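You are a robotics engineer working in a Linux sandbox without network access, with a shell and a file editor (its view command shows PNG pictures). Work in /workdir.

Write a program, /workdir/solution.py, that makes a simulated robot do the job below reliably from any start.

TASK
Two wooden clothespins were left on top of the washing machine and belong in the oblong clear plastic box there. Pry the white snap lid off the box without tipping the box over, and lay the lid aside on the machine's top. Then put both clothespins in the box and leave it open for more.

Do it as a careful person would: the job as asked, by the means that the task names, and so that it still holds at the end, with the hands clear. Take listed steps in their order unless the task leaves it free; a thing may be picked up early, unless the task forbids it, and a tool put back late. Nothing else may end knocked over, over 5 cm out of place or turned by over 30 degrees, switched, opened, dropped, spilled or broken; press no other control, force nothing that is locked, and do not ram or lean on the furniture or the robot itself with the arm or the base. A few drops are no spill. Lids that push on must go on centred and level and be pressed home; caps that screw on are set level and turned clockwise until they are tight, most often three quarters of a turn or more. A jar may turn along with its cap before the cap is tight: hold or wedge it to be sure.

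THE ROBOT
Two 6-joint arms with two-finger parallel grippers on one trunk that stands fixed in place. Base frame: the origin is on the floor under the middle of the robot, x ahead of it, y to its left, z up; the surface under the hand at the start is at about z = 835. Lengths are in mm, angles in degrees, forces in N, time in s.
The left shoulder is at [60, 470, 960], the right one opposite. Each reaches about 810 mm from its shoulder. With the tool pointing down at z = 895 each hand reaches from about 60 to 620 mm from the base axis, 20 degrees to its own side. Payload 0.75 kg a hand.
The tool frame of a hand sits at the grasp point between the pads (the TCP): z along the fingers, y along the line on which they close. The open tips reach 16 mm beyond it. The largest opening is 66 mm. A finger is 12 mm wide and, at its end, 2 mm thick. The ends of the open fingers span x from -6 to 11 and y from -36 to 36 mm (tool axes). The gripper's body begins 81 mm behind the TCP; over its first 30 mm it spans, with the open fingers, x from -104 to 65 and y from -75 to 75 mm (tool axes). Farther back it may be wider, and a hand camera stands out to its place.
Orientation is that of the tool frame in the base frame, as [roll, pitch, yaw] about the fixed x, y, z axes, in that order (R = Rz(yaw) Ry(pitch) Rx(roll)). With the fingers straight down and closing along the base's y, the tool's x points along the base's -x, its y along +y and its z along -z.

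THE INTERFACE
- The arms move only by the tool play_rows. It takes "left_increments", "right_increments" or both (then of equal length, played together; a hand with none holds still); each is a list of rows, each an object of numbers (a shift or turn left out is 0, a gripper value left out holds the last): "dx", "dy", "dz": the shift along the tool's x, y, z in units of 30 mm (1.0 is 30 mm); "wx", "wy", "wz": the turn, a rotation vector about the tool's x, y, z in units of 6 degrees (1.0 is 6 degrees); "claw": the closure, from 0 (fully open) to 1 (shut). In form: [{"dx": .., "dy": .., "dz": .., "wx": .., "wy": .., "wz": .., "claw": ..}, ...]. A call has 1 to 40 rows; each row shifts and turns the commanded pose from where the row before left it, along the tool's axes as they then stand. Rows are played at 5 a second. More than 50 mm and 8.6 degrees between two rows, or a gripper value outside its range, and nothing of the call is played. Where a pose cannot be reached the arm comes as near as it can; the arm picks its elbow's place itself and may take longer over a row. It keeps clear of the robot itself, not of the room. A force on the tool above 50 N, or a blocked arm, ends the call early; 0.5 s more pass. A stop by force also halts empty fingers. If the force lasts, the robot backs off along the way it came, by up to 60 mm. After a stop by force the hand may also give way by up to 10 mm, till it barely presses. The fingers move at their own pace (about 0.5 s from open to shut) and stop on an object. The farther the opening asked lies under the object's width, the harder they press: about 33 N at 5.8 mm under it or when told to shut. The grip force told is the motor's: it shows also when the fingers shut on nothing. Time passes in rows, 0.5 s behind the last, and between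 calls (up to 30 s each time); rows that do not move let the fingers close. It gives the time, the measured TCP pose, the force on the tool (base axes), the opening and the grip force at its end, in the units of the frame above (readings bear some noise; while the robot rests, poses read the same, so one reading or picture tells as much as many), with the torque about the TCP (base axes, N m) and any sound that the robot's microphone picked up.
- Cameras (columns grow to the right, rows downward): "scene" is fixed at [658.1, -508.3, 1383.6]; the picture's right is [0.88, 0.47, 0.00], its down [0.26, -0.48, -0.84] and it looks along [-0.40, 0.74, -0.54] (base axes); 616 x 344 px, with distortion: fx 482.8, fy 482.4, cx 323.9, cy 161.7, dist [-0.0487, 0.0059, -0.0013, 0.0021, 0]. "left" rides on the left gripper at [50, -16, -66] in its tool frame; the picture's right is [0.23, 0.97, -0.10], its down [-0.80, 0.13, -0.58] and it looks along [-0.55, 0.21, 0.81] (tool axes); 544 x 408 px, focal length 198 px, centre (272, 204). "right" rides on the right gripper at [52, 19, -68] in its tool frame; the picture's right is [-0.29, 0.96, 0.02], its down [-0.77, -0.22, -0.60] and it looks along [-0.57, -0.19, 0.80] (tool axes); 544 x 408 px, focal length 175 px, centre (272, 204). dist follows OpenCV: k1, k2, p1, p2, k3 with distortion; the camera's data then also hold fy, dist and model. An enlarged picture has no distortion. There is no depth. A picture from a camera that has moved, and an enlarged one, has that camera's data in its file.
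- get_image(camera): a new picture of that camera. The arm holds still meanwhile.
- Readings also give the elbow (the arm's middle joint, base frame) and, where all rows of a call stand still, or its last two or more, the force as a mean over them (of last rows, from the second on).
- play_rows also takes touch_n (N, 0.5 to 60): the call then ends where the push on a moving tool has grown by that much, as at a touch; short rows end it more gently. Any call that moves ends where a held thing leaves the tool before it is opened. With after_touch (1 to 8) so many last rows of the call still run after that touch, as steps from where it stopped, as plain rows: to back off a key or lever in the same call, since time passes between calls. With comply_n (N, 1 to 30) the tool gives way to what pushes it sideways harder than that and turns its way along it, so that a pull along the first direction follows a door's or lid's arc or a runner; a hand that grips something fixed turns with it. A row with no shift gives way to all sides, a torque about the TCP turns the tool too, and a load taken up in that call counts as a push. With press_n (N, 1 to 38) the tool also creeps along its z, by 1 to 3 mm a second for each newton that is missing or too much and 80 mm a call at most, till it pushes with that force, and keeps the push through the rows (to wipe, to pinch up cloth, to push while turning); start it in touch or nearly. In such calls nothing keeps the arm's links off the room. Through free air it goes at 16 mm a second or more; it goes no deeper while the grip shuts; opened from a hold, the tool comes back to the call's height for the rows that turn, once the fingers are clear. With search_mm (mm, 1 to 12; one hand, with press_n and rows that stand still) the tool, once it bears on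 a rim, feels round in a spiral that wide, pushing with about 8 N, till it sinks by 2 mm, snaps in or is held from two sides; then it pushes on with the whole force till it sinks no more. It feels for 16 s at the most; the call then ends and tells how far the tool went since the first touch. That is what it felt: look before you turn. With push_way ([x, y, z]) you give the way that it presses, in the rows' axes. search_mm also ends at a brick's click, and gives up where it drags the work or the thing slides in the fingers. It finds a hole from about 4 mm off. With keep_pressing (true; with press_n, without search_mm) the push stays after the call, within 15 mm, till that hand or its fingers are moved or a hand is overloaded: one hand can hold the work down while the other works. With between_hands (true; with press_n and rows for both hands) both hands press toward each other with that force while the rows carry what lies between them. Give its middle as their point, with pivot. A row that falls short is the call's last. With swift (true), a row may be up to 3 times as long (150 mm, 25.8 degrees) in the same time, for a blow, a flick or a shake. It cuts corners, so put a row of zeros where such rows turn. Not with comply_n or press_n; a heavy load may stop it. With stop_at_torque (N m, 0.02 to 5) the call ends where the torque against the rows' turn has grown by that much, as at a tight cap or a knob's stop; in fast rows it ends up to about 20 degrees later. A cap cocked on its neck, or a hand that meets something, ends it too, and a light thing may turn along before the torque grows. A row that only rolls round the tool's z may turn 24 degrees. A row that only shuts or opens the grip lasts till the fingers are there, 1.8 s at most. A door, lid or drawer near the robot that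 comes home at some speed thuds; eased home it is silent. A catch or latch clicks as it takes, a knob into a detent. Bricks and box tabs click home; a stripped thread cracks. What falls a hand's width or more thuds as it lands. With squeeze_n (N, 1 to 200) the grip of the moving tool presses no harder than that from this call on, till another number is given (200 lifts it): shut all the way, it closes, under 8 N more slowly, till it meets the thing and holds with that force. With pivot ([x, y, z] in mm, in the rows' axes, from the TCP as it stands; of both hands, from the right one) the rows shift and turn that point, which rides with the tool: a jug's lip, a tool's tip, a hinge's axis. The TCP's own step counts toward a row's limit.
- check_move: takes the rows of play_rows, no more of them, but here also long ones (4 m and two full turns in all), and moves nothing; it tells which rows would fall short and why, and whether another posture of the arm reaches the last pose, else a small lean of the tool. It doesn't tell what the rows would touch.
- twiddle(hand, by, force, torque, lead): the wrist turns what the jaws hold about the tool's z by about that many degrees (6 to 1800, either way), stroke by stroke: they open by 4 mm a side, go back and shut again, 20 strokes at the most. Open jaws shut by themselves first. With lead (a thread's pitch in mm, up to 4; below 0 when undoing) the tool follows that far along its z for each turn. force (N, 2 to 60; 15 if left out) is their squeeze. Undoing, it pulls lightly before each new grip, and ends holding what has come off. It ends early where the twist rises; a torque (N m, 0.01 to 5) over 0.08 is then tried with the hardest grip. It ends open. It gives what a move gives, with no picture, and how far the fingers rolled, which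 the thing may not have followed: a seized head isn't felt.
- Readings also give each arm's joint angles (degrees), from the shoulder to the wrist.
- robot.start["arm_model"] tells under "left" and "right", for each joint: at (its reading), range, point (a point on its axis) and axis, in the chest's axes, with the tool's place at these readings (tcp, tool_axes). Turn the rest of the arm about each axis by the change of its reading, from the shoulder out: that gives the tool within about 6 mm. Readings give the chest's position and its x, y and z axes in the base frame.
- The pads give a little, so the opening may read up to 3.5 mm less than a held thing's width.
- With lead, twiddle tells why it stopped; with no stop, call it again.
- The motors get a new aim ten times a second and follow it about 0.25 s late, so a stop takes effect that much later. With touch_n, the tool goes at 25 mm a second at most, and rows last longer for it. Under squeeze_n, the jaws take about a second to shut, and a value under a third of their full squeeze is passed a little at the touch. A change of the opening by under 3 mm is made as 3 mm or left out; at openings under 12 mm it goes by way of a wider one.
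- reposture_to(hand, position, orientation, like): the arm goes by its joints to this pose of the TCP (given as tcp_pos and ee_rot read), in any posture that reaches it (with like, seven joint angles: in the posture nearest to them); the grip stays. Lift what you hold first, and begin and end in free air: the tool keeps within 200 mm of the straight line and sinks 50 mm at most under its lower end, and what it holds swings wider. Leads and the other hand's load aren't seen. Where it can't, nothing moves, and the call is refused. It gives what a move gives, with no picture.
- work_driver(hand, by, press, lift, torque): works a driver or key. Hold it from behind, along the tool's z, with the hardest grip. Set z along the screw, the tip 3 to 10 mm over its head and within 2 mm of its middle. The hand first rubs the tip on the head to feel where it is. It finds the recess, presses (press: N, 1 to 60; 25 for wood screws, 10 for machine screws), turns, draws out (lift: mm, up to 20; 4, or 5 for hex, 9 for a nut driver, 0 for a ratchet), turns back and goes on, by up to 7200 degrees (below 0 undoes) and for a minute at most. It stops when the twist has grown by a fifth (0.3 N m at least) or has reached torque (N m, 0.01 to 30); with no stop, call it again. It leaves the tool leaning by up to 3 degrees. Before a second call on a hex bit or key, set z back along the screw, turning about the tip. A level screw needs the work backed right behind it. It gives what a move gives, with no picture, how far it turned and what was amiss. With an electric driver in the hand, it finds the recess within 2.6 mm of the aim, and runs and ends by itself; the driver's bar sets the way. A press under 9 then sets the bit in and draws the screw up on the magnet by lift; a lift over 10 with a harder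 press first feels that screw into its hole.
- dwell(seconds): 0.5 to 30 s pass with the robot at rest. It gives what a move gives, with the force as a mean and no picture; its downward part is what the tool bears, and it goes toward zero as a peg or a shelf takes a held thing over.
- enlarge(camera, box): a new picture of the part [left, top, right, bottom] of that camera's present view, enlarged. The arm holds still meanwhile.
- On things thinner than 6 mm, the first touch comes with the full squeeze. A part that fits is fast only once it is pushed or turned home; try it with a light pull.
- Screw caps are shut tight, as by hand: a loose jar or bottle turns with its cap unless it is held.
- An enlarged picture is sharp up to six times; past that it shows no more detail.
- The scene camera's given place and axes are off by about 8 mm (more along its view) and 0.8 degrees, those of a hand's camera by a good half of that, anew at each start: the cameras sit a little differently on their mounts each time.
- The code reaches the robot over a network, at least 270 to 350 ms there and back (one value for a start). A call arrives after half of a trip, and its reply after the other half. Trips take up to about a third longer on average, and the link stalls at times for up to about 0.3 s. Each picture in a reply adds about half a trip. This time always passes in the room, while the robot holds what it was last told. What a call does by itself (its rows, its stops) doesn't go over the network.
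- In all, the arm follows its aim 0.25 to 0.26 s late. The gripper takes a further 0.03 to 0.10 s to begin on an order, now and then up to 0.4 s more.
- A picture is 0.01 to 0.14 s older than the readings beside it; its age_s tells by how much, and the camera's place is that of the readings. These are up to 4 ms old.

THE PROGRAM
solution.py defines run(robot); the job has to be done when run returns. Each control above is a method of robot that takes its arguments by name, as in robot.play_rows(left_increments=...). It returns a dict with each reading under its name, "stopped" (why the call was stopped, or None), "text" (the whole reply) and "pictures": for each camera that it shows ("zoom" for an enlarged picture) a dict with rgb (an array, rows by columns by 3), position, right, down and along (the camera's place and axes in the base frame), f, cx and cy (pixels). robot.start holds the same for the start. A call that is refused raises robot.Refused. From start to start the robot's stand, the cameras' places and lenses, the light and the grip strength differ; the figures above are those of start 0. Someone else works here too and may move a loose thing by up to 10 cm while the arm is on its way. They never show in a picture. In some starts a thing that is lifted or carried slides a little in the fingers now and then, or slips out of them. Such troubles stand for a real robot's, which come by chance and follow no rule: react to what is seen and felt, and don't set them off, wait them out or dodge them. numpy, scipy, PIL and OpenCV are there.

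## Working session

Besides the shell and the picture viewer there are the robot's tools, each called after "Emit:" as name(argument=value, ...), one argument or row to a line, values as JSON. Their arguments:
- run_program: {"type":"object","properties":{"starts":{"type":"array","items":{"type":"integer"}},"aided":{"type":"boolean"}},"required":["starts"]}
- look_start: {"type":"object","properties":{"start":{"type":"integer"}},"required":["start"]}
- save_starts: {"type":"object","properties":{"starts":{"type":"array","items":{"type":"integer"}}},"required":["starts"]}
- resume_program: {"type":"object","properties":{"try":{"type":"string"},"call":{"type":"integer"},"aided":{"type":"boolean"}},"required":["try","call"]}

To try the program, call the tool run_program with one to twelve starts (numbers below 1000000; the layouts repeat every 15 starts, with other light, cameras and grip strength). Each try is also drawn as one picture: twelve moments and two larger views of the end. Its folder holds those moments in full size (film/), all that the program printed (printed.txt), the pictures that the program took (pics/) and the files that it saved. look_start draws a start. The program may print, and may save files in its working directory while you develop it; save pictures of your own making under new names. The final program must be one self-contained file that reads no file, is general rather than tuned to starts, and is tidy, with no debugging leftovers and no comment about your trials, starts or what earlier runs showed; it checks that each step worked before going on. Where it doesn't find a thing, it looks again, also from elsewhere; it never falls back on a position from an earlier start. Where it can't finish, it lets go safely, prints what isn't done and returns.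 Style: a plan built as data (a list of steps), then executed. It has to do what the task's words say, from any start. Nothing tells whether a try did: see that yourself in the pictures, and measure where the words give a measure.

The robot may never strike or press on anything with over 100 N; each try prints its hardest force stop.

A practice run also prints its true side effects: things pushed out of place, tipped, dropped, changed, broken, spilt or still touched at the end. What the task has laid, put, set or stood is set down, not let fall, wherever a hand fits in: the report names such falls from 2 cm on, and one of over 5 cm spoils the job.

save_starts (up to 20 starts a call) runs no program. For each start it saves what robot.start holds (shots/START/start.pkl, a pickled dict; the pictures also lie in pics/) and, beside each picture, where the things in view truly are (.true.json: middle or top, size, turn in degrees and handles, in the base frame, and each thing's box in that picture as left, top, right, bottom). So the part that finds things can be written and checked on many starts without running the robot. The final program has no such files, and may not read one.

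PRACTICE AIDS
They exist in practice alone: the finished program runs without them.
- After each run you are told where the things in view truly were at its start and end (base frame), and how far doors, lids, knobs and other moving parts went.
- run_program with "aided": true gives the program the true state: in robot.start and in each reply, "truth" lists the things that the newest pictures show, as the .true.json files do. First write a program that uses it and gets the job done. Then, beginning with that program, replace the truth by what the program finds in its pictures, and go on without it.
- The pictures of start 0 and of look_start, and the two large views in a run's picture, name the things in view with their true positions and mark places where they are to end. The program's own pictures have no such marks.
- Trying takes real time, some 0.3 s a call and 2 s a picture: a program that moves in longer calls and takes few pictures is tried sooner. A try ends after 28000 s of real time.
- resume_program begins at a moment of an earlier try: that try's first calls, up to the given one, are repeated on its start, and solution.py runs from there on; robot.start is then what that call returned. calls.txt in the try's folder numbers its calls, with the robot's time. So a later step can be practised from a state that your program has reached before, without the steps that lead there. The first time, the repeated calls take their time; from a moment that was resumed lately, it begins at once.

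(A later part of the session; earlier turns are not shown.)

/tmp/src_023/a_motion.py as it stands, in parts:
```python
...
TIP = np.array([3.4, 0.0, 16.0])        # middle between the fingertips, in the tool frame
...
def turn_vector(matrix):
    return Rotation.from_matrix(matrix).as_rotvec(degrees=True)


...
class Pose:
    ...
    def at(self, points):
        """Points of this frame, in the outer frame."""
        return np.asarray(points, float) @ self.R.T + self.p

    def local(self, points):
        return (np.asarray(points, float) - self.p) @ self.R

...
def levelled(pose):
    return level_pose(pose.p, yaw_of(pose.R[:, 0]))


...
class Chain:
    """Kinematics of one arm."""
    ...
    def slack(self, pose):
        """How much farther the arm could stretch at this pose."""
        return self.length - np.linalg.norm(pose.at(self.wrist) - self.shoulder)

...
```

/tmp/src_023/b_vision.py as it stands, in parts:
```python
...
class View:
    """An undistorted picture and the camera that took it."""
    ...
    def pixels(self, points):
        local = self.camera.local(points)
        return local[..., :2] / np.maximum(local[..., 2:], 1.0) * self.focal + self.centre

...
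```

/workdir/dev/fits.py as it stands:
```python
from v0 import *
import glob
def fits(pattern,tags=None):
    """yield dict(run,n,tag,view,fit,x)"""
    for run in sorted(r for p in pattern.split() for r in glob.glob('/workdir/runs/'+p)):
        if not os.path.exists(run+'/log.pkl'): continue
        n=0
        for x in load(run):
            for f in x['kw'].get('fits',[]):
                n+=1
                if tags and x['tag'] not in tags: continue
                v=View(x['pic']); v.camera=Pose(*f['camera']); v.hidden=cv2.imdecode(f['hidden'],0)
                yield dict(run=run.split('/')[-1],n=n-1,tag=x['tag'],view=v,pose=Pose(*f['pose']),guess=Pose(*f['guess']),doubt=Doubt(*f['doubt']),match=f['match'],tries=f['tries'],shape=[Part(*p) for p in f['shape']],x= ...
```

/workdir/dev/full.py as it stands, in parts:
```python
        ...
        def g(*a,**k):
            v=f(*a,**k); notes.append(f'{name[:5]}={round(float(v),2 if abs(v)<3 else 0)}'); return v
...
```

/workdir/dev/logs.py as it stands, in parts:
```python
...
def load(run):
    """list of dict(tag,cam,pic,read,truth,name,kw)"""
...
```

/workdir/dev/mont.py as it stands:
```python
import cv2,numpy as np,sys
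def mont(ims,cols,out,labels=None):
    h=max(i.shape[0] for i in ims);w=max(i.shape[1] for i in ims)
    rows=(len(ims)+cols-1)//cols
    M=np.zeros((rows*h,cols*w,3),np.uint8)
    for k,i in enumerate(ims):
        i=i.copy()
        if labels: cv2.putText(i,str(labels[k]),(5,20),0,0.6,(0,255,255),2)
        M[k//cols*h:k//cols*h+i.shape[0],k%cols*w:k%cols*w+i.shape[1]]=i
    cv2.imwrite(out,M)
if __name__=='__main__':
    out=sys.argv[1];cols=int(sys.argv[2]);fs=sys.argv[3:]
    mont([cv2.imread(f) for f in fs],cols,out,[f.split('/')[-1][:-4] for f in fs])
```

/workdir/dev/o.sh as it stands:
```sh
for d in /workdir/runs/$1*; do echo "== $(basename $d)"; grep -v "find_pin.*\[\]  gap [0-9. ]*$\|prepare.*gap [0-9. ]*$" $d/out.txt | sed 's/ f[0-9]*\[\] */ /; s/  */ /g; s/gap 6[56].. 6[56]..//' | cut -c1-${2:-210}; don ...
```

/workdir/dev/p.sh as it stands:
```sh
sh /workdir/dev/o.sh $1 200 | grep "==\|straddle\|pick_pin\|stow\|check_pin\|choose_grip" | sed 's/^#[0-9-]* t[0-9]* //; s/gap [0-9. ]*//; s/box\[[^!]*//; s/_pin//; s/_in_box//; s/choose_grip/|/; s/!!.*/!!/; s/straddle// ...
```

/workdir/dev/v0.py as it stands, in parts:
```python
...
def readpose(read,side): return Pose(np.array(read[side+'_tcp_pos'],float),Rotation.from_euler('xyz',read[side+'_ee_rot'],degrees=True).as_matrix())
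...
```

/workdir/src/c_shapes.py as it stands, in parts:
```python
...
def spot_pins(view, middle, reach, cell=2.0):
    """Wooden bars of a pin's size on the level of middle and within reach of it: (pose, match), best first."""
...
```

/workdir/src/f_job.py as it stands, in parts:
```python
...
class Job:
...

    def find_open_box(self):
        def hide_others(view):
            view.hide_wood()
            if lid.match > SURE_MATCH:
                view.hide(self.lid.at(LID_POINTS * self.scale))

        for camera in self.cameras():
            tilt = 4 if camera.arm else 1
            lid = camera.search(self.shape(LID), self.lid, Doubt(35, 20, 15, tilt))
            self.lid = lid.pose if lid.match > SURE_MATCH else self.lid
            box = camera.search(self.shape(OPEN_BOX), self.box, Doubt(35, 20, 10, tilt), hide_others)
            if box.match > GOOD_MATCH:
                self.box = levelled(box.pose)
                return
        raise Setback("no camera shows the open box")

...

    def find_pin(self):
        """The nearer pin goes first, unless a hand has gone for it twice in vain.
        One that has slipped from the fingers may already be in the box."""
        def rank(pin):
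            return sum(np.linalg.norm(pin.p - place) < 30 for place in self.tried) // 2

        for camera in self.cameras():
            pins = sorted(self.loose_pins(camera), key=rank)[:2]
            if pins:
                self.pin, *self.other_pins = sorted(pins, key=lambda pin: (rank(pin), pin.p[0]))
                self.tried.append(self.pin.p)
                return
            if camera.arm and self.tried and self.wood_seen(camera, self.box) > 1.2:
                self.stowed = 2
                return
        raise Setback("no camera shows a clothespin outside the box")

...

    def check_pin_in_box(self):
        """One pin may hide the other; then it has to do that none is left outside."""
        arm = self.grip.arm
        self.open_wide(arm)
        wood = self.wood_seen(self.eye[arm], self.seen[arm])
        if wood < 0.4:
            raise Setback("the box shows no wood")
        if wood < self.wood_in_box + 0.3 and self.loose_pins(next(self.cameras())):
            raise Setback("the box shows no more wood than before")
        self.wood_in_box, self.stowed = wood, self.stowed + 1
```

View /tmp/m.png

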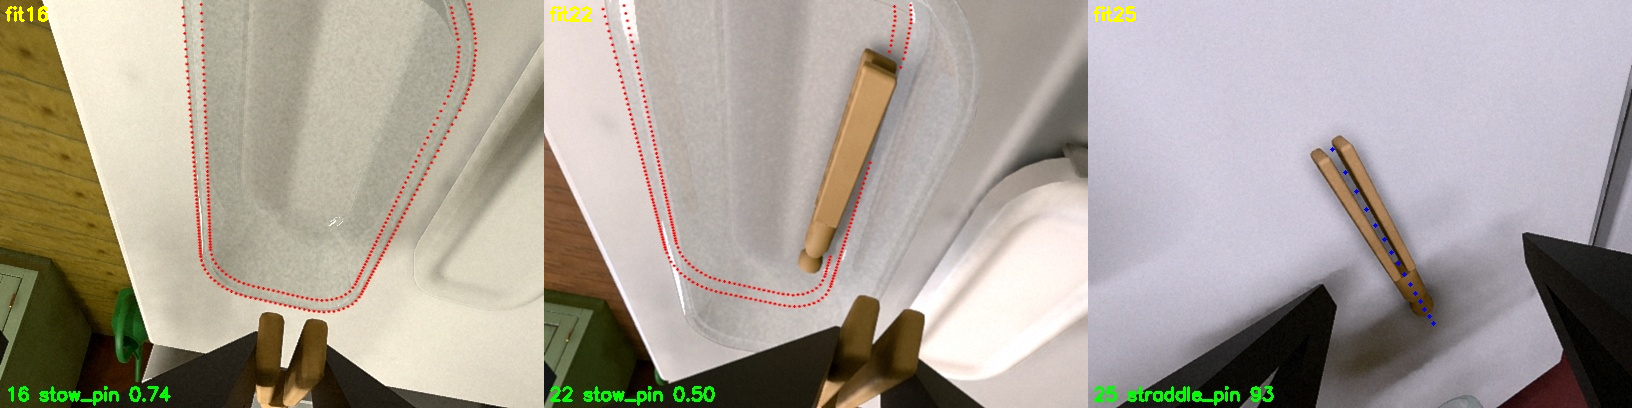

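```bash
cd /workdir/dev; cat > t1.py <<'E'
from fits import *
for f in fits('025_start103 025_start101 025_start106 023_start25',['stow_pin']):
    if f['n']>23 and f['n']!=38: continue
    p=readpose(f['x']['read'],f['cam']); g=f['guess']; v=f['view']; ch=Chain(f['x']['start'],f['cam'])
    print(f['run'][9:],f['n'],'tip',g.local(p.at(TIP)).round(),'z',(p.R[:,2]@g.R*100).round(),'cam',g.local(v.camera.p).round(),'fit',g.local(f['pose'].p).round(),turn_vector(g.R.T@f['pose'].R).round(),'px',v.pixels(g.at([80,0,58])).round(),round(v.focal),v.centre.round(),round(ch.slack(p)))
E
python t1.py
```

```text
25 16 tip [ 71.  -4. 145.] z [-42. -12. -90.] cam [146.  22. 201.] fit [-11.  -8.  11.] [ 1.  4. -1.] px [300. 150.] 344 [275. 374.] 12
25 17 tip [ 51.  -6. 105.] z [-48. -13. -87.] cam [130.  20. 153.] fit [ 3. -4.  1.] [-0. -0.  1.] px [311. 143.] 337 [268. 367.] 21
25 22 tip [ 68.   0. 151.] z [-36. -13. -93.] cam [138.  27. 210.] fit [-12.  -7.   9.] [ 1.  4. -1.] px [307. 141.] 357 [269. 368.] 4
25 23 tip [ 52.  -5. 103.] z [-27. -25. -93.] cam [117.  31. 161.] fit [ 4. -2. -3.] [ 0. -1.  1.] px [318. 118.] 359 [298. 318.] 9
101 16 tip [ 71.  -3. 148.] z [-42. -13. -90.] cam [137.  16. 195.] fit [17. 14. 10.] [-1.  1. -1.] px [310. 103.] 358 [297. 386.] 23
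101 17 tip [ 51.   1. 113.] z [-36.   0. -93.] cam [114.  14. 165.] fit [-2.  0. -0.] [-0.  1. -0.] px [310. 106.] 326 [240. 352.] 19
101 22 tip [ 75.  -4. 140.] z [-48. -12. -87.] cam [144.  14. 182.] fit [ 38.  32. -14.] [-2.  1. -1.] px [314. 112.] 358 [301. 386.] 23
101 38 tip [-51.   1. 145.] z [ 27.   1. -96.] cam [-126.   15.  213.] fit [48. 53. 14.] [-2. -5. -7.] px [307. 365.] 330 [261. 348.] 58
103 16 tip [ 69.   2. 143.] z [-48.   0. -88.] cam [151.   6. 192.] fit [ 30.  -4. -14.] [-2. -3. -4.] px [316.  72.] 401 [349. 428.] 21
103 21 tip [ 70.   1. 140.] z [-48.   1. -88.] cam [152.   5. 189.] fit [ 30.  -3. -14.] [-2. -3. -4.] px [315.  82.] 396 [350. 423.] 22
106 17 tip [ 54.   1. 141.] z [-30.  -0. -96.] cam [125.  12. 206.] fit [ -1. -12.  12.] [-1.  1.  2.] px [304.  75.] 371 [285. 385.] 12
106 18 tip [42.  1. 96.] z [-29.   0. -96.] cam [114.  12. 161.] fit [-2.  2. -4.] [ 2. -0. -0.] px [307.  84.] 340 [278. 352.] 16
106 23 tip [ 53.   5. 139.] z [-29.   1. -96.] cam [124.  15. 204.] fit [  0. -10.  12.] [1. 1. 2.] px [305.  75.] 366 [272. 380.] 12
```

```bash
cd /workdir/dev; sh p.sh 025_start104; cat > t1.py <<'E'
from fits import *
import glob
for run in sorted(glob.glob('/workdir/runs/02[35]*')):
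    box=None; out=[]
    for x in load(run):
        for f in x['kw'].get('fits',[]):
            if x['tag']=='find_open_box' and len(f['shape'])==2 and f['match']>.45: box=levelled(Pose(*f['pose']))
        if x['cam']=='scene' and x['tag'] in('find_pin','check_pin_in_box') and len(out)<(3 if '104' in run else 1):
            out.append([(*box.local(p.p)[:2].round().astype(int).tolist(),round(m,2)) for p,m in spot_pins(View(x['pic']),box.at([60,-60,6.5]),290)])
    print(run[-7:],str(out).replace(' ',''))
E
python t1.py; cd ../runs;  python ../dev/mont.py /tmp/m.png 4 025_start101/fit{16,17,44,45}.jpg;python -c "
import cv2;i=cv2.imread('/tmp/m.png');cv2.imwrite('/tmp/m.png',cv2.resize(i,None,fx=.75,fy=.75,interpolation=cv2.INTER_AREA))"
```

```text
== 025_start104 | left 52 30 0 12 f14[108, 115] =-2.79 pick overh=19.0 stow f16[0.65, 0.67] check wood_=0.93 | left 57 30 0 11 f20[89, 88, 102] =-13.0 =-2.1 pick overh=21.0 stow f23[0.66, 0.67] check wood_=1.1 !! | left 88 30 inf inf !! | left 88 30 inf inf !! | left 88 30 inf inf !! | left 88 30 inf inf !! 
start12 [[(177,-137,0.93),(173,-43,0.9)]]
start17 [[(159,-122,0.88),(181,-40,0.65)]]
start20 [[(180,-143,0.99),(170,-47,0.96),(238,-335,0.38)]]
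start21 [[(166,-137,0.99),(171,-47,0.95),(-10,-181,0.54)]]
start25 [[(167,-140,0.97),(171,-43,0.91)]]
tart101 [[(177,-117,0.97),(154,-38,0.67)]]
tart102 [[(191,-125,0.76),(186,-31,0.59)]]
tart103 [[(158,-142,0.91),(169,-46,0.87)]]
tart104 [[(170,-126,0.97),(156,-47,0.87),(-26,-189,0.49),(204,-328,0.31)],[(172,-125,1.0),(6,5,0.64),(-29,-192,0.49)],[(22,10,0.76),(-27,-192,0.48)]]
tart105 [[(170,-143,0.97),(175,-47,0.94),(144,-345,0.37)]]
tart106 [[(164,-130,0.95),(173,-42,0.9)]]
tart107 [[(159,-125,0.99),(174,-39,0.99),(-141,-182,0.86)]]
tart108 [[(164,-136,0.96),(172,-41,0.95)]]
```

View /tmp/m.png

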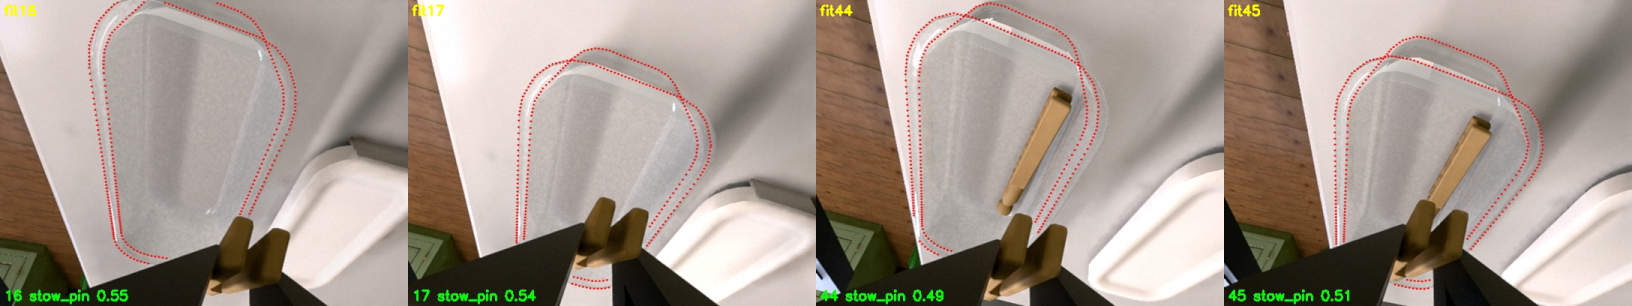

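```bash
cd /workdir && wc -l src/*.py && cat src/f_job.py
```

```text
  289 src/a_motion.py
  244 src/b_vision.py
   91 src/c_shapes.py
   69 src/d_camera.py
   90 src/e_planner.py
  483 src/f_job.py
   65 src/g_plan.py
 1331 total


# ---------------------------------------------------------------- the job

WORK_AREA = level_pose([450, -30, 845], 90), Doubt(200, 25, 35, 0.7)
PARKED = {"left": tool_pose([230, 250, 1060], 0, 90), "right": tool_pose([230, -250, 1060], 0, 90)}
LEVER_TIP = np.array([8.2, 33.0, 16.0])         # the corner of the lower finger that pries
STROKES = [("roll", 8), ("roll", 12), ("pitch", 12), ("roll", 16), ("pitch", 17), ("roll", 20), ("pitch", 21)]
HOLD_HEIGHT = 36.0
LIFTED = (8.0, 32.0, 35.0)                      # the hand that has lifted the lid: back, up, dip
PIN_GAP = 30.0
PAD_GIVE = 1.7


class Job:
    """The steps of the job and what they have found out."""

    def __init__(self, robot):
        self.rig = Rig(robot)
        self.left, self.right = self.arms = self.rig.arms
        self.scene = Camera(self.rig, "scene")
        self.eye = {arm: Camera(self.rig, arm.side, arm) for arm in self.arms}
        self.scale = 1.0                # of the things, against their shapes
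        self.box = self.overview = self.lid = self.lid_slope = self.spot = self.pin = self.grip = None
        self.seen = {}                  # the box as each hand sees it
        self.table = {}                 # the height at which each hand reads the machine's top
        self.sizes = []
        self.other_pins = []
        self.tried = []                 # places where a hand has gone for a pin
        self.put_back = {}              # for a hand that carries something: its way to set that down
        self.lid_is_aside = False
        self.stowed = 0                 # pins in the box
        self.wood_in_box = 0.0          # in units of what one pin shows

    # ------------------------------------------------------------ shared moves and looks

    def shape(self, shape):
        return scaled(shape, self.scale)

    def hold(self, back=0.0, up=0.0, dip=39.0):
        """The right hand at the lid's right tab, in the box's frame."""
        return tool_pose([-76 * self.scale - back, 0, HOLD_HEIGHT * self.scale + up], 0, dip)

    def lever(self, back=0.0, up=0.0, dip=17.0, yaw=12.0):
        """The left hand with its lower finger under the lid's left tab, in the box's frame."""
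        return tool_pose([72 * self.scale + back, 3, 31.5 * self.scale + up], 180 + yaw, dip, -90, LEVER_TIP)

    def raised(self, pose, height):
        """The pose with the fingertips at least so high over the machine."""
        return pose.shifted(UP * max(self.box.p[2] + height - pose.at(TIP)[2], 0.0))

    def is_parked(self, arm):
        return np.linalg.norm(arm.pose.p - PARKED[arm.side].p) < 25

    def park(self, *arms):
        """Draw the hands out and up, and take them to their own sides."""
        ways = {}
        for arm in itertools.filterfalse(self.is_parked, arms or self.arms):
            pose, ways[arm] = arm.pose, [PARKED[arm.side]]
            if self.box and pose.p[2] < self.box.p[2] + 140:
                if pose.R[2, 2] > -0.7:
                    pose = pose.shifted(-35 * unit(pose.R[:, 2] * (1, 1, 0)))
                ways[arm] = [pose, self.raised(pose, 140), PARKED[arm.side]]
        if ways:
            self.rig.move(ways)

    def open_wide(self, arm):
        if arm.gap < FULL_GAP - 3:
            self.rig.grip(arm, FULL_GAP)

    def release(self, arm):
        """Open a little and ease off again: fingers that press outward on the box's rim
        would take the box along. If the rim stops them early, try higher up."""
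        wanted = arm.gap + 9
        for _ in range(3):
            opened = self.rig.grip(arm, wanted)
            self.rig.grip(arm, opened - 4)
            if opened > wanted - 2:
                break
            self.rig.move({arm: arm.goal.shifted(UP * 8)}, step=5, free=False)
        self.put_back.pop(arm, None)

    def let_go(self):
        """Set down what the hands carry, open them and take them clear."""
        for arm in self.arms:
            arm.push = np.zeros(3)
        for arm in self.arms * 2:
            way = self.put_back.pop(arm, None)
            with suppress(Setback):
                if way and arm.gap > 6:
                    self.rig.move({arm: way}, step=8, free=False)
            with suppress(Setback):
                if arm.gap > 35:
                    self.open_wide(arm)
                elif arm.gripping:
                    self.release(arm)
        for arm in self.arms * 2:
            with suppress(Setback):
                self.park(arm)

    def cameras(self):
        """The scene camera, then the hands' cameras from several places over the machine."""
        self.park()
        yield self.scene
        for x, y in ((360, 70), (420, 170)):
            for arm, other in (self.arms, self.arms[::-1]):
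                self.park(other)
                self.rig.move({arm: tool_pose([x, y * arm.sign, 1040], 0, 85)})
                self.open_wide(arm)
                yield self.eye[arm]

    def sight(self, arm, shape, guess, doubt, tries=100, prepare=None):
        sighting = self.eye[arm].find(shape, guess, doubt, tries, prepare)
        if sighting.match < 0.4:
            raise Setback(f"the {arm.side} hand's camera does not see it where it was")
        return sighting

    # ------------------------------------------------------------ the lid

    @property
    def lid_is_loose(self):
        sounds = re.findall("pop|snap", " ".join(self.rig.heard))
        return sounds[-1:] == ["pop"]

    def prepare_hands(self):
        for arm, eye in self.eye.items():
            self.open_wide(arm)
            if not eye.calibrated:
                eye.calibrate()

    def find_box(self):
        for camera in itertools.chain([self.scene], self.cameras()):
            sighting = camera.find(self.shape(SHUT_BOX), *WORK_AREA, tries=700)
            if sighting.match > GOOD_MATCH:
                self.box, self.overview = levelled(sighting.pose), sighting
                return
        raise Setback("no camera shows the box")

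    def choose_spot(self):
        """A free place for the lid, close by on the right hand's side; in the box's frame."""
        view, box = self.overview.view, self.overview.pose
        foot = grid(np.arange(-105, 100, 5), np.arange(-65, 66, 5))

        def cost(spot):
            taken = view.sample(1 - view.pale, box.at(foot + spot), unseen=0.1).mean()
            slack = self.right.chain.slack(self.box @ self.hold(up=-35).shifted(spot))
            return 4000 * taken + 5 * max(20 - slack, 0) + np.linalg.norm(spot - (-60, -100, 0))

        behind = [(x, -122, 0) for x in range(-160, 1, 20)]
        beside = [(-190, y, 0) for y in range(-100, 1, 20)]
        in_front = [(x, 122, 0) for x in range(-120, 1, 40)]
        self.spot = min(np.array(behind + beside + in_front, float), key=cost)

    def close_in(self):
        """Bring the hands up to the box's ends; the way they go gives the size of what they see."""
        left, right, shape = self.left, self.right, self.shape(SHUT_BOX)
        self.rig.move({right: self.box @ self.hold(85, 115), left: self.box @ self.lever(85, 90, 21, 0)})
        self.prepare_hands()
        far = {arm: self.sight(arm, shape, self.box, Doubt(35, 35, 8, 5), 200) for arm in self.arms}
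        if np.linalg.norm(far[left].pose.p - far[right].pose.p) > 65:
            raise Setback("the hands see the box in different places")
        self.rig.move({right: far[right].pose @ self.hold(32, 6), left: far[left].pose @ self.lever(35, 8, 21, 0)},
                      step=15)
        near = {arm: self.sight(arm, shape, far[arm].pose, Doubt(15, 15, 1.5, 1)) for arm in self.arms}
        self.sizes = []
        for arm in self.arms:
            way = near[arm].view.camera.p - far[arm].view.camera.p
            tabs = [sighting.pose.at([arm.sign * TAB_FACE, 0, 50]) for sighting in (far[arm], near[arm])]
            self.sizes.append(self.scale * np.linalg.norm(way) / np.linalg.norm(way - (tabs[1] - tabs[0])))
        before, self.scale = self.scale, np.median([*self.sizes, self.scale])
        for arm, sighting in near.items():
            eye = sighting.view.camera.p
            self.seen[arm] = Pose(eye + (sighting.pose.p - eye) * self.scale / before, sighting.pose.R)
            self.table.setdefault(arm, self.seen[arm].at([100 * arm.sign, 0, 0])[2])
        ends = [box.at([100 * arm.sign, 0, 0]) for arm, box in self.seen.items()]
        self.box = Pose(np.mean(ends, axis=0), self.box.R)

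    def check_tab_held(self):
        if abs(self.right.gap + PAD_GIVE - TAB_WIDTH * self.scale) > 5.5:
            raise Setback("the fingers do not hold the tab")

    def take_tab(self, lid):
        self.rig.move({self.right: [lid @ self.hold(15), lid @ self.hold()]}, step=5, free=False)
        self.rig.grip(self.right, 0)
        self.check_tab_held()

    def hold_box(self):
        self.take_tab(self.seen[self.right])
        self.scale = np.median([*self.sizes, (self.right.gap + PAD_GIVE) / TAB_WIDTH])
        self.seen[self.right] = self.right.goal @ self.hold().inverse()

    def pry(self):
        """Lever under the left tab, harder each time, while the right hand pushes back."""
        left, right, move = self.left, self.right, self.rig.move
        steady, box = right.goal, self.seen[left]
        for stroke, force in STROKES:
            if self.lid_is_loose:
                return
            move({left: box @ self.lever(30, 5)}, step=12)
            box = self.seen[left] = self.sight(left, self.shape(SHUT_BOX), box, Doubt(15, 10, 5, 3)).pose
            dip = 15 if stroke == "roll" else 11
            hooked, seated = box @ self.lever(3, 15, dip), box @ self.lever(-1, 13, dip)
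            move({left: [box @ self.lever(18, 1), box @ self.lever(3, 1)]}, step=5, free=False)
            move({left: hooked}, step=3, free=False)
            left.push, right.push = -force * self.box.R[:, 0], force * self.box.R[:, 0]
            move({left: seated, right: steady}, step=4, free=False)
            if not self.lid_is_loose:
                rolled = seated.turned(-22 * box.R[:, 0], seated.at(LEVER_TIP))
                move({left: rolled if stroke == "roll" else box @ self.lever(-1, 13, dip + 14)}, step=8, free=False)
            left.push = right.push = np.zeros(3)
            move({left: [hooked, box @ self.lever(4, 1), box @ self.lever(30, 1)], right: steady}, step=8, free=False)
            self.check_tab_held()
        if not self.lid_is_loose:
            print("The lid was not heard to pop; a short lift will tell whether it is loose.")

    def find_lid(self):
        """A lid that has slipped may lie on the box, lie on the machine or lean between the two."""
        shape, middle = self.shape(LID), np.array([0, 0, RIM])
        level = level_pose(self.spot / 2 - UP * 20, 0)
        guesses = [self.box @ level.turned([roll, 0, 0], level.at(middle)) for roll in (0, -38 * np.sign(self.spot[1]))]
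        for camera in self.cameras():
            rough = max((camera.find(shape, guess, Doubt(100, 35, 30, 10), 2500) for guess in guesses),
                        key=lambda sighting: sighting.match)
            sighting = camera.find(shape, rough.pose, Doubt(15, 20, 5, 15), 400)
            if min(rough.match + 0.1, sighting.match) > SURE_MATCH:
                return sighting.pose
        raise Setback("no camera shows the lid")

    def retake_lid(self):
        """If the right hand has lost the lid, take it again, unless it has come to lie on the machine."""
        left, right = self.arms
        if right.gripping:
            return
        lid = self.lid = self.find_lid()
        if self.lid_lies_flat:
            self.check_lid_aside()
            return
        self.rig.move({left: self.seen[left] @ self.lever(85, 90, 21, 0), right: lid @ self.hold(85, 115)})
        self.prepare_hands()
        lid = self.sight(right, self.shape(LID), lid, Doubt(30, 25, 8, 10), 400).pose
        self.rig.move({right: lid @ self.hold(32, 10)}, step=15)
        self.take_tab(self.sight(right, self.shape(LID), lid, Doubt(15, 15, 2, 2)).pose)

    def lift_lid(self):
        """Raise the far end first, so that the fingertips come out from under the box's rim.
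        If the box comes along, set it down and take the tab less deeply."""
        left, right, box = self.left, self.right, self.seen[self.left]
        tipped = self.hold().turned([0, -9, 0], np.array([-76, 0, 42]) * self.scale)
        for _ in range(3 if self.lid_is_loose else 1):
            lid = right.goal @ self.hold().inverse()
            way = [lid @ pose for pose in (self.hold(), tipped, tipped.shifted([-6, 0, 12]), self.hold(*LIFTED))]
            self.put_back[right] = way[::-1]
            self.rig.move({right: way[1:], left: box @ self.lever(70, 35)}, step=5, free=False)
            self.check_tab_held()
            view = self.eye[left].look(box.at(block((-85, 85, 50, 0), (-85, 85, 50, 140))), margin=10)
            if self.box_stands(view, box):
                self.lid, self.lid_slope = lid, self.slope_of_lid(view, box @ self.seen[right].inverse() @ lid)
                return
            self.rig.move({right: self.put_back.pop(right)}, step=5, free=False)
            self.rig.grip(right, right.gap + 10)
            self.rig.move({right: lid @ self.hold(3.5, 1)}, step=5, free=False)
            self.rig.grip(right, 0)
            self.check_tab_held()
        self.rig.heard, self.lid = [], None
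        raise Setback("the box does not stay behind")

    def box_stands(self, view, box):
        """Whether the foot of the box's left end is still seen down on the machine."""
        body, match = locate(view, self.shape(BOX_FOOT), box.shifted(UP * 12), Doubt(15, 22, 5, 6), 250)
        eye, foot = box.local([view.camera.p, body.at([70, 0, 0])])
        height = eye[2] + (foot[2] - eye[2]) * (70 - eye[0]) / (foot[0] - eye[0])
        return match > 0.3 and height < 18

    def slope_of_lid(self, view, seat):
        """How steeply the lid, lifted from that seat, rises from the hand that holds it."""
        tab = np.array([-TAB_FACE, 0, 45]) * self.scale
        guess = seat @ Pose(tab + (-LIFTED[0], 0, LIFTED[1]), turn([0, -10, 0]))
        lid, match = locate(view, moved(self.shape(LID), -tab), guess, Doubt(8, 6, 5, 14), 250)
        return np.degrees(np.arcsin(lid.R[:, 0] @ seat.R[:, 2])) if match > 0.35 else 12.0

    def lay_lid_aside(self):
        """Carry the lid to its place and set it down, far end first."""
        right, spot = self.right, self.box.R @ self.spot * self.scale
        box, dip = self.seen[right].shifted(spot), np.clip(39 + self.lid_slope, 42, 65)
        down = box @ self.hold(0, -HOLD_HEIGHT * self.scale - 3, dip)
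        above = self.raised(box @ self.hold(*LIFTED), right.goal.at(TIP)[2] - self.box.p[2])
        self.put_back[right] = [above, down]
        self.rig.move({right: [self.raised(right.goal, above.at(TIP)[2] - self.box.p[2]), above]}, step=12)
        self.check_tab_held()
        self.rig.move({right: down}, step=6, free=False)
        self.check_tab_held()
        self.rig.grip(right, FULL_GAP)
        del self.put_back[right]
        self.rig.move({right: box @ self.hold(30, -15, dip + 4)}, step=10, free=False)
        self.lid = self.box.shifted(spot - UP * TAB_FOOT * self.scale)

    def find_open_box(self):
        def hide_others(view):
            view.hide_wood()
            if lid.match > SURE_MATCH:
                view.hide(self.lid.at(LID_POINTS * self.scale))

        for camera in self.cameras():
            tilt = 4 if camera.arm else 1
            lid = camera.search(self.shape(LID), self.lid, Doubt(35, 20, 15, tilt))
            self.lid = lid.pose if lid.match > SURE_MATCH else self.lid
            box = camera.search(self.shape(OPEN_BOX), self.box, Doubt(35, 20, 10, tilt), hide_others)
            if box.match > GOOD_MATCH:
                self.box = levelled(box.pose)
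                return
        raise Setback("no camera shows the open box")

    @property
    def lid_lies_flat(self):
        return self.lid.at([0, 0, TAB_FOOT * self.scale])[2] < self.box.p[2] + 22 and self.lid.R[2, 2] > 0.97

    def check_lid_aside(self):
        self.find_open_box()
        self.lid_is_aside = self.lid_lies_flat
        if not self.lid_is_aside:
            raise Setback("the lid does not lie flat on the machine")

    # ------------------------------------------------------------ the pins

    def loose_pins(self, camera):
        """The pins that a camera sees outside the box, surest first."""
        middle = self.box.at([60, -60, PIN_RADIUS])
        found = []
        for pin, match in spot_pins(camera.look(middle + ring(440, 560, 100, 0)), middle, 290):
            distance = np.linalg.norm(pin.p - self.box.p)
            inside = np.all(np.abs(self.box.local(pin.p)[:2]) < (75, 45))
            merit = match - 0.003 * max(distance - 260, 0)
            if merit > 0.42 and not inside:
                found.append((merit, pin))
        return [pin for _, pin in sorted(found, key=lambda entry: -entry[0])]

    def find_pin(self):
        """The nearer pin goes first, unless a hand has gone for it twice in vain.
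        One that has slipped from the fingers may already be in the box."""
        def rank(pin):
            return sum(np.linalg.norm(pin.p - place) < 30 for place in self.tried) // 2

        for camera in self.cameras():
            pins = sorted(self.loose_pins(camera), key=rank)[:2]
            if pins:
                self.pin, *self.other_pins = sorted(pins, key=lambda pin: (rank(pin), pin.p[0]))
                self.tried.append(self.pin.p)
                return
            if camera.arm and self.tried and self.wood_seen(camera, self.box) > 1.2:
                self.stowed = 2
                return
        raise Setback("no camera shows a clothespin outside the box")

    @property
    def obstacles(self):
        return np.vstack([self.box.at(RIM_POINTS * self.scale), self.lid.at(LID_POINTS * self.scale),
                          *(pin.at(PIN_POINTS) for pin in self.other_pins)])

    def choose_grip(self):
        def cost(grip):
            picking = grip.pick(facing_away(self.pin, grip.arm), self.obstacles).cost
            return picking + (grip.place(self.box, self.scale).cost if picking < np.inf else 0)

        grips = [Grip(*values) for values in itertools.product(self.arms, (88, 80, 72, 64, 57, 52, 48, 44), (30, 16))]
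        self.grip = min(grips, key=cost)
        if cost(self.grip) == np.inf:
            raise Setback("neither hand reaches it")
        self.pin = facing_away(self.pin, self.grip.arm)

    def sight_pin(self, guess, reach):
        """The pin as the hand over it sees it."""
        view = self.eye[self.grip.arm].look(guess.at(PIN_POINTS), margin=reach + 15)
        found = [(match + abs(pin.R[:, 0] @ guess.R[:, 0]), pin) for pin, match in spot_pins(view, guess.p, reach)]
        merit, pin = max(found, key=lambda entry: entry[0], default=(0, None))
        if merit > 1.3:
            pin, length = trace_pin(view, pin if pin.R[:, 0] @ guess.R[:, 0] > 0 else pin.turned(UP * 180, pin.p))
            if 45 < length < 180:
                return pin
        raise Setback("the hand's camera does not see it where it was")

    def touch_down(self, arm, tool):
        """Lower the fingertips until something stops them. Gives how far above the pose that is."""
        lag = arm.pose.p[2] - arm.goal.p[2]
        for height in range(26, -45, -7):
            self.rig.move({arm: tool.shifted(UP * height)}, step=6, free=False)
            reached = arm.pose.p[2] - tool.p[2]
            if reached - height > max(lag, 0) + 5:
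                return reached
            lag = min(lag, reached - height)
        raise Setback("the fingertips do not meet the machine's top")

    def straddle_pin(self):
        """Set the fingertips down on both sides of the pin. The camera places it well only
        if its height is known, so it looks again if they land higher or lower than foreseen."""
        arm, move = self.grip.arm, self.rig.move
        self.park(*(other for other in self.arms if other is not arm))
        pin = self.pin.shifted(UP * (self.table[arm] + PIN_RADIUS - self.pin.p[2]))
        hover = pin @ self.grip.pick(self.pin, self.obstacles).tool.shifted([self.grip.dip - 88, 0, 90])
        move({arm: [hover.shifted(UP * 45), hover]})
        self.open_wide(arm)
        pin = self.sight_pin(pin, 55)
        tool = self.grip.pick(pin, self.obstacles + pin.p - self.pin.p).tool
        if tool is None:
            raise Setback("the hand does not reach it")
        for _ in range(4):
            move({arm: pin @ tool.shifted([-8, 0, 43])}, step=12, free=False)
            self.open_wide(arm)
            aimed, pin = pin, self.sight_pin(pin, 35)
            if np.linalg.norm(pin.p - aimed.p) < 22:
                self.rig.grip(arm, PIN_GAP)
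                miss = self.touch_down(arm, pin @ tool) + 2
                pin = pin.shifted(UP * miss)
                if abs(miss) < 9:
                    self.put_back[arm] = [pin @ tool.shifted(UP * 120), pin @ tool.shifted(UP * -3)]
                    return
        raise Setback("the fingertips do not land where they should")

    def check_pin_held(self):
        if not 5 < self.grip.arm.gap < 18:
            raise Setback("the fingers do not hold the clothespin")

    def overhang(self):
        """How far the held pin stands out behind the fingertips."""
        arm, offset = self.grip.arm, self.grip.offset
        pin = arm.pose @ self.grip.tool.inverse()
        behind = pin.at(grid(-offset - np.arange(80), np.arange(-12, 13)))
        view = self.eye[arm].look(behind[12], margin=15)
        length = np.argmin([*(view.sample(view.wood, behind, unseen=1.0).sum(0) > 3), False])
        return length - overlap(view, pin, -offset - length)

    def pick_pin(self):
        arm = self.grip.arm
        above, down = self.put_back[arm]
        self.rig.grip(arm, 0)
        self.check_pin_held()
        self.rig.move({arm: [down.shifted(UP * 10), above]}, step=12, free=False)
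        self.check_pin_held()
        overhang = self.overhang()
        if overhang > PIN_LENGTH / 2:
            raise Setback("the fingers hold it by the wrong end")
        self.grip = replace(self.grip, offset=np.clip(PIN_LENGTH / 2 - overhang, 0, self.grip.offset + 8))

    def over_box(self, box, tool, height):
        """The tool's pose so much higher, shifted along the box till its camera has the near end well in view."""
        arm, tool = self.grip.arm, tool.shifted(UP * height)
        eye, ray = (tool @ self.eye[arm].mount).p, tool.R[:, 2]
        aim = eye[0] + ray[0] / ray[2] * (RIM * self.scale - eye[2])
        return box @ tool.shifted([80 * arm.sign - aim, 0, 0])

    def stow_pin(self):
        arm, move = self.grip.arm, self.rig.move
        box, tool = self.box, self.grip.place(self.box, self.scale).tool
        if tool is None:
            raise Setback("the hand does not reach into the box")
        for height, doubt in ((120, Doubt(30, 22, 8, 6)), (80, Doubt(14, 12, 3, 3))):
            move({arm: self.over_box(box, tool, height)}, step=14)
            self.check_pin_held()
            sighting = self.sight(arm, self.shape(OPEN_BOX), box, doubt, 600, View.hide_wood)
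            box = sighting.pose
            if sighting.view.pixels(box.at([72 * arm.sign, 0, RIM]))[1] < 0:
                raise Setback("the box's near end is not in view")
            tool = self.grip.place(box, self.scale).tool or tool
        self.seen[arm], self.put_back[arm] = box, []
        move({arm: [box @ tool.shifted(UP * 62), box @ tool.shifted(UP * -2)]}, step=6, free=False)
        self.release(arm)
        move({arm: [box @ tool.shifted(UP * 55), self.over_box(box, tool, 110)]}, step=10, free=False)

    def wood_seen(self, camera, box):
        """How much wood a camera over the box sees in it, in units of one pin."""
        floor = box.at(grid(np.arange(-74, 75), np.arange(-38, 39), FLOOR + PIN_RADIUS) * self.scale)
        view = camera.look(floor.reshape(-1, 3)[::50], margin=25)
        return view.sample(view.wood, floor).sum() / (PIN_LENGTH * 2 * PIN_RADIUS)

    def check_pin_in_box(self):
        """One pin may hide the other; then it has to do that none is left outside."""
        arm = self.grip.arm
        self.open_wide(arm)
        wood = self.wood_seen(self.eye[arm], self.seen[arm])
        if wood < 0.4:
            raise Setback("the box shows no wood")
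        if wood < self.wood_in_box + 0.3 and self.loose_pins(next(self.cameras())):
            raise Setback("the box shows no more wood than before")
        self.wood_in_box, self.stowed = wood, self.stowed + 1
```

```bash
cd /workdir && cat src/g_plan.py src/d_camera.py src/e_planner.py; cat dev/mk.sh dev/ed.py
```

```text
# ---------------------------------------------------------------- the plan

@dataclass(frozen=True)
class Goal:
    text: str
    met: Callable[[Job], bool]


@dataclass(frozen=True)
class Step:
    goal: Goal
    text: str
    action: Callable[[Job], None]       # raises Setback if it does not work out


LID_LOOSE = Goal("lid pried loose", lambda job: job.lid_is_loose or job.lid is not None)
LID_ASIDE = Goal("lid laid aside", lambda job: job.lid_is_aside)
FIRST_PIN = Goal("first clothespin in the box", lambda job: job.stowed >= 1)
SECOND_PIN = Goal("second clothespin in the box", lambda job: job.stowed >= 2)
HANDS_CLEAR = Goal("hands clear", lambda job: all(map(job.is_parked, job.arms)))

PRY_STEPS = [("get the hands and their cameras ready", Job.prepare_hands),
             ("find the box", Job.find_box),
             ("choose a free place for the lid", Job.choose_spot),
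             ("bring the hands to the box's ends", Job.close_in),
             ("take hold of the lid's right tab", Job.hold_box),
             ("pry the lid loose", Job.pry)]
LID_STEPS = [("have the lid in hand", Job.retake_lid),
             ("lift the lid off", Job.lift_lid),
             ("lay the lid aside", Job.lay_lid_aside),
             ("see the lid lie beside the open box", Job.check_lid_aside)]
PIN_STEPS = [("find the open box", Job.find_open_box),
             ("find a clothespin", Job.find_pin),
             ("choose a hand and a grip", Job.choose_grip),
             ("set the fingers down around the clothespin", Job.straddle_pin),
             ("pick the clothespin up", Job.pick_pin),
             ("lay the clothespin in the box", Job.stow_pin),
             ("see the clothespin lie in the box", Job.check_pin_in_box)]
PLAN = [*(Step(LID_LOOSE, *step) for step in PRY_STEPS),
        *(Step(LID_ASIDE, *step) for step in LID_STEPS),
        *(Step(FIRST_PIN, *step) for step in PIN_STEPS),
        *(Step(SECOND_PIN, *step) for step in PIN_STEPS),
        Step(HANDS_CLEAR, "take the hands clear", Job.park)]
TRIES_PER_GOAL = 5


def run(robot):
    """Work through the steps whose goals are not yet met. After a setback, let go and begin anew."""
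    job, goals = Job(robot), [step.goal for step in PLAN]
    index, setbacks = 0, Counter()
    while index < len(PLAN) and setbacks[goals[index]] < TRIES_PER_GOAL:
        step = PLAN[index]
        try:
            if not step.goal.met(job):
                step.action(job)
            index += 1
        except Setback as setback:
            print(f"Could not {step.text}: {setback}.")
            job.let_go()
            setbacks[step.goal] += 1
            index = 0
    undone = [goal.text for goal in dict.fromkeys(goals) if not goal.met(job)]
    print(f"Not done: {'; '.join(undone)}." if undone else "Done: the lid lies aside and both clothespins are in the box.")


GOOD_MATCH, SURE_MATCH = 0.45, 0.65


class Camera:
    """One of the robot's cameras; arm is the one that it rides on, if any."""

    def __init__(self, rig, name, arm=None):
        self.robot, self.name, self.arm = rig.robot, name, arm
        self.wide = View(rig.start["pictures"][name])
        self.mount = arm.pose.inverse() @ self.wide.camera if arm else None
        self.error = Pose(np.zeros(3), np.eye(3))       # its true place, in the frame of its given one
        self.calibrated = False

    def look(self, points, margin=0.0, hide_fingers=True):
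        """An enlarged picture that takes in the points and so many mm around them."""
        if self.arm:
            self.wide.camera = self.arm.pose @ self.mount @ self.error
        size = self.wide.size
        around = np.vstack([points + margin * way for way in np.vstack([np.eye(3), -np.eye(3)])])
        pixels = np.clip(self.wide.pixels(around), 0, size)
        half = size / 2 * np.clip((np.ptp(pixels, axis=0) / size).max(), 0.25, 1.0)
        middle = np.clip((pixels.min(0) + pixels.max(0)) / 2, half, size - half)
        box = [int(round(value)) for value in (*(middle - half), *(middle + half))]
        view = View(self.robot.enlarge(camera=self.name, box=box)["pictures"]["zoom"])
        if self.arm:
            tool = view.camera @ self.mount.inverse()
            view.camera = view.camera @ self.error
            for finger in fingers(self.arm.gap) if hide_fingers else []:
                view.hide(tool.at(finger.points))
        return view

    def find(self, shape, guess, doubt, tries=100, prepare=None):
        """Look for a shape near the guess; prepare may hide parts of the picture first."""
        points = guess.at(np.vstack([part.points for part in shape]))
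        view = self.look(points, margin=min(doubt.level + 5, 120))
        if prepare:
            prepare(view)
        pose, match = locate(view, shape, guess, doubt, tries)
        near = np.all(np.abs(pose.p - guess.p) < doubt.sizes[:3] + 20)
        return Sighting(pose, near * match * min(outline(view, shape, pose).seen / 0.45, 1.0), view)

    def search(self, shape, guess, doubt, prepare=None):
        """Look for a shape near the guess and, failing that, as far off as someone may have put it."""
        sighting = self.find(shape, guess, doubt, 200, prepare)
        if sighting.match < GOOD_MATCH + 0.1:
            afar = self.find(shape, guess, replace(doubt, level=130, yaw=45), 900, prepare)
            return max(sighting, afar, key=lambda found: found.match)
        return sighting

    def calibrate(self):
        """Find the camera's true place on its hand from where it sees the fingers."""
        self.error = Pose(np.zeros(3), np.eye(3))
        shape = fingers(self.arm.gap)
        tips = self.arm.pose.at([finger.points[0] for finger in shape])
        view = self.look(tips, margin=30, hide_fingers=False)
        tool = view.camera @ self.mount.inverse()
        seen, match = locate(view, shape, tool, Doubt(12, 12, 0.7, 0.7))
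        self.calibrated = match > 0.6
        if self.calibrated:
            self.error = view.camera.inverse() @ tool @ seen.inverse() @ view.camera


@dataclass(frozen=True)
class Sighting:
    pose: Pose
    match: float
    view: View


# ---------------------------------------------------------------- how to take a pin and put it in

def block(*layers):
    """Corners of a part of the hand, from layers (x from, x to, half width, z)."""
    return np.array([[x, side * y, z] for *span, y, z in layers for x in span for side in (1, -1)], float)


HAND = [block((-2, 9, 10, 16), (-25, 22, 41, -50), (-35, 25, 43, -81)),         # fingers
        block((35, 66, 35, -60), (35, 70, 35, -100)),                           # camera
        block((-35, 35, 75, -81), (-35, 35, 75, -130)),                         # rail
        block((-104, -35, 25, -81), (-104, -35, 25, -115))]                     # bracket
HAND_FACES = [ConvexHull(corners).equations for corners in HAND]


def traced(loop, count=80):
    """Points evenly spread along a closed line."""
    loop = np.vstack([loop, loop[:1]])
    way = np.r_[0, np.cumsum(np.linalg.norm(np.diff(loop, axis=0), axis=1))]
    return np.column_stack([np.interp(np.linspace(0, way[-1], count), way, axis) for axis in loop.T])


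RIM_POINTS = np.vstack([traced(ring(141, 72, 20, RIM)), traced(ring(155, 86, 26, RIM)), traced(ring(148, 80, 24, 35))])
LID_POINTS = traced(ring(162, 93, 28, 63))
PIN_POINTS = np.linspace([-50, 0, PIN_RADIUS], [50, 0, PIN_RADIUS], 15)
HOPELESS = 40.0                         # the cost from which a pose is not tried


def clearance(tool, points):
    """How far the points are from a hand at that pose."""
    local = tool.local(points)
    return min((local @ faces[:, :3].T + faces[:, 3]).max(1).min() for faces in HAND_FACES)


def strain(arm, tool, room):
    """The cost of a pose that leaves the hand so little room or stretches the arm."""
    return max(12 - room, 0) + max(4 - room, 0) + max(14 - arm.chain.slack(tool), 0) ** 2 / 6


@dataclass(frozen=True)
class Choice:
    cost: float
    tool: Pose                          # in the frame of the pin or the box


def cheapest(arm, frame, choices):
    for choice in sorted(choices, key=lambda choice: choice.cost)[:5]:
        if choice.cost < HOPELESS and arm.chain.reaches(frame @ choice.tool, slack=2):
            return choice
    return Choice(np.inf, None)


@dataclass(frozen=True)
class Grip:
    """A way to hold a pin: near the end that points back to the arm, which leans over from there."""
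    arm: Arm
    dip: float
    offset: float

    @property
    def tool(self):
        return tool_pose([-self.offset, 0, -4], 0, self.dip)

    def pick(self, pin, obstacles):
        """How to come down on a lying pin; the hand may lean sideways."""
        choices, table = [], pin.p[2] - PIN_RADIUS
        for lean in (0, 8, -8, 15, -15, 21, -21, 27, -27, 33, -33):
            tool = self.tool.turned([lean, 0, 0], np.zeros(3))
            room = min(clearance(pin @ tool, obstacles), (pin @ tool).at(np.vstack(HAND[1:]))[:, 2].min() - table)
            choices.append(Choice(strain(self.arm, pin @ tool, room) + (lean / 9) ** 2, tool))
        return cheapest(self.arm, pin, choices)

    def place(self, box, scale):
        """How to lay the pin in the box, far end first; the fingers are too wide to reach the floor."""
        choices, rest, tool = [], FLOOR + PIN_RADIUS, self.tool
        for slope, lean, back in itertools.product((9, 13, 17, 21), (0, 8, 16, 24), (-12, -4, 4, 12)):
            rise = np.sin(np.radians(slope))
            drop = PIN_LENGTH / 2 * rise
            depth = RIM * scale - rest - drop - self.offset * rise
            middle = np.array([back * self.arm.sign, -1.3 * depth * np.tan(np.radians(lean)), rest + drop])
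            pin = Pose(middle, turn([-lean, 0, 0]) @ turn(UP * 90 * (1 + self.arm.sign)) @ turn([0, slope, 0]))
            cost = strain(self.arm, box @ pin @ tool, clearance(pin @ tool, RIM_POINTS * scale))
            choices.append(Choice(cost + 0.9 * (drop - 8) + 0.05 * lean + 0.1 * abs(back), pin @ tool))
        return cheapest(self.arm, box, choices)


def facing_away(pin, arm):
    """The pin's pose with its x pointing away from the arm's shoulder."""
    return pin if pin.R[:, 0] @ (pin.p - arm.chain.shoulder) > 0 else pin.turned(UP * 180, pin.p)
cd /workdir; if [ "$1" = final ]; then cat src/[a-g]_*.py > solution.py; else cat src/[a-g]_*.py dev/spy.py dev/${1:-full}.py > solution.py; fi; python -c "import solution"
python dev/lint.py
def sub(path,old,new):
    s=open(path).read(); assert s.count(old)==1,(path,s.count(old),old[:60]); open(path,'w').write(s.replace(old,new))
def between(path,a,b,new):
    s=open(path).read(); i=s.index(a); j=s.index(b,i) if b else len(s); open(path,'w').write(s[:i]+new+s[j:])
A,B,C,D,E,F,G=['/workdir/src/'+n+'.py' for n in('a_motion','b_vision','c_shapes','d_camera','e_planner','f_job','g_plan')]
```

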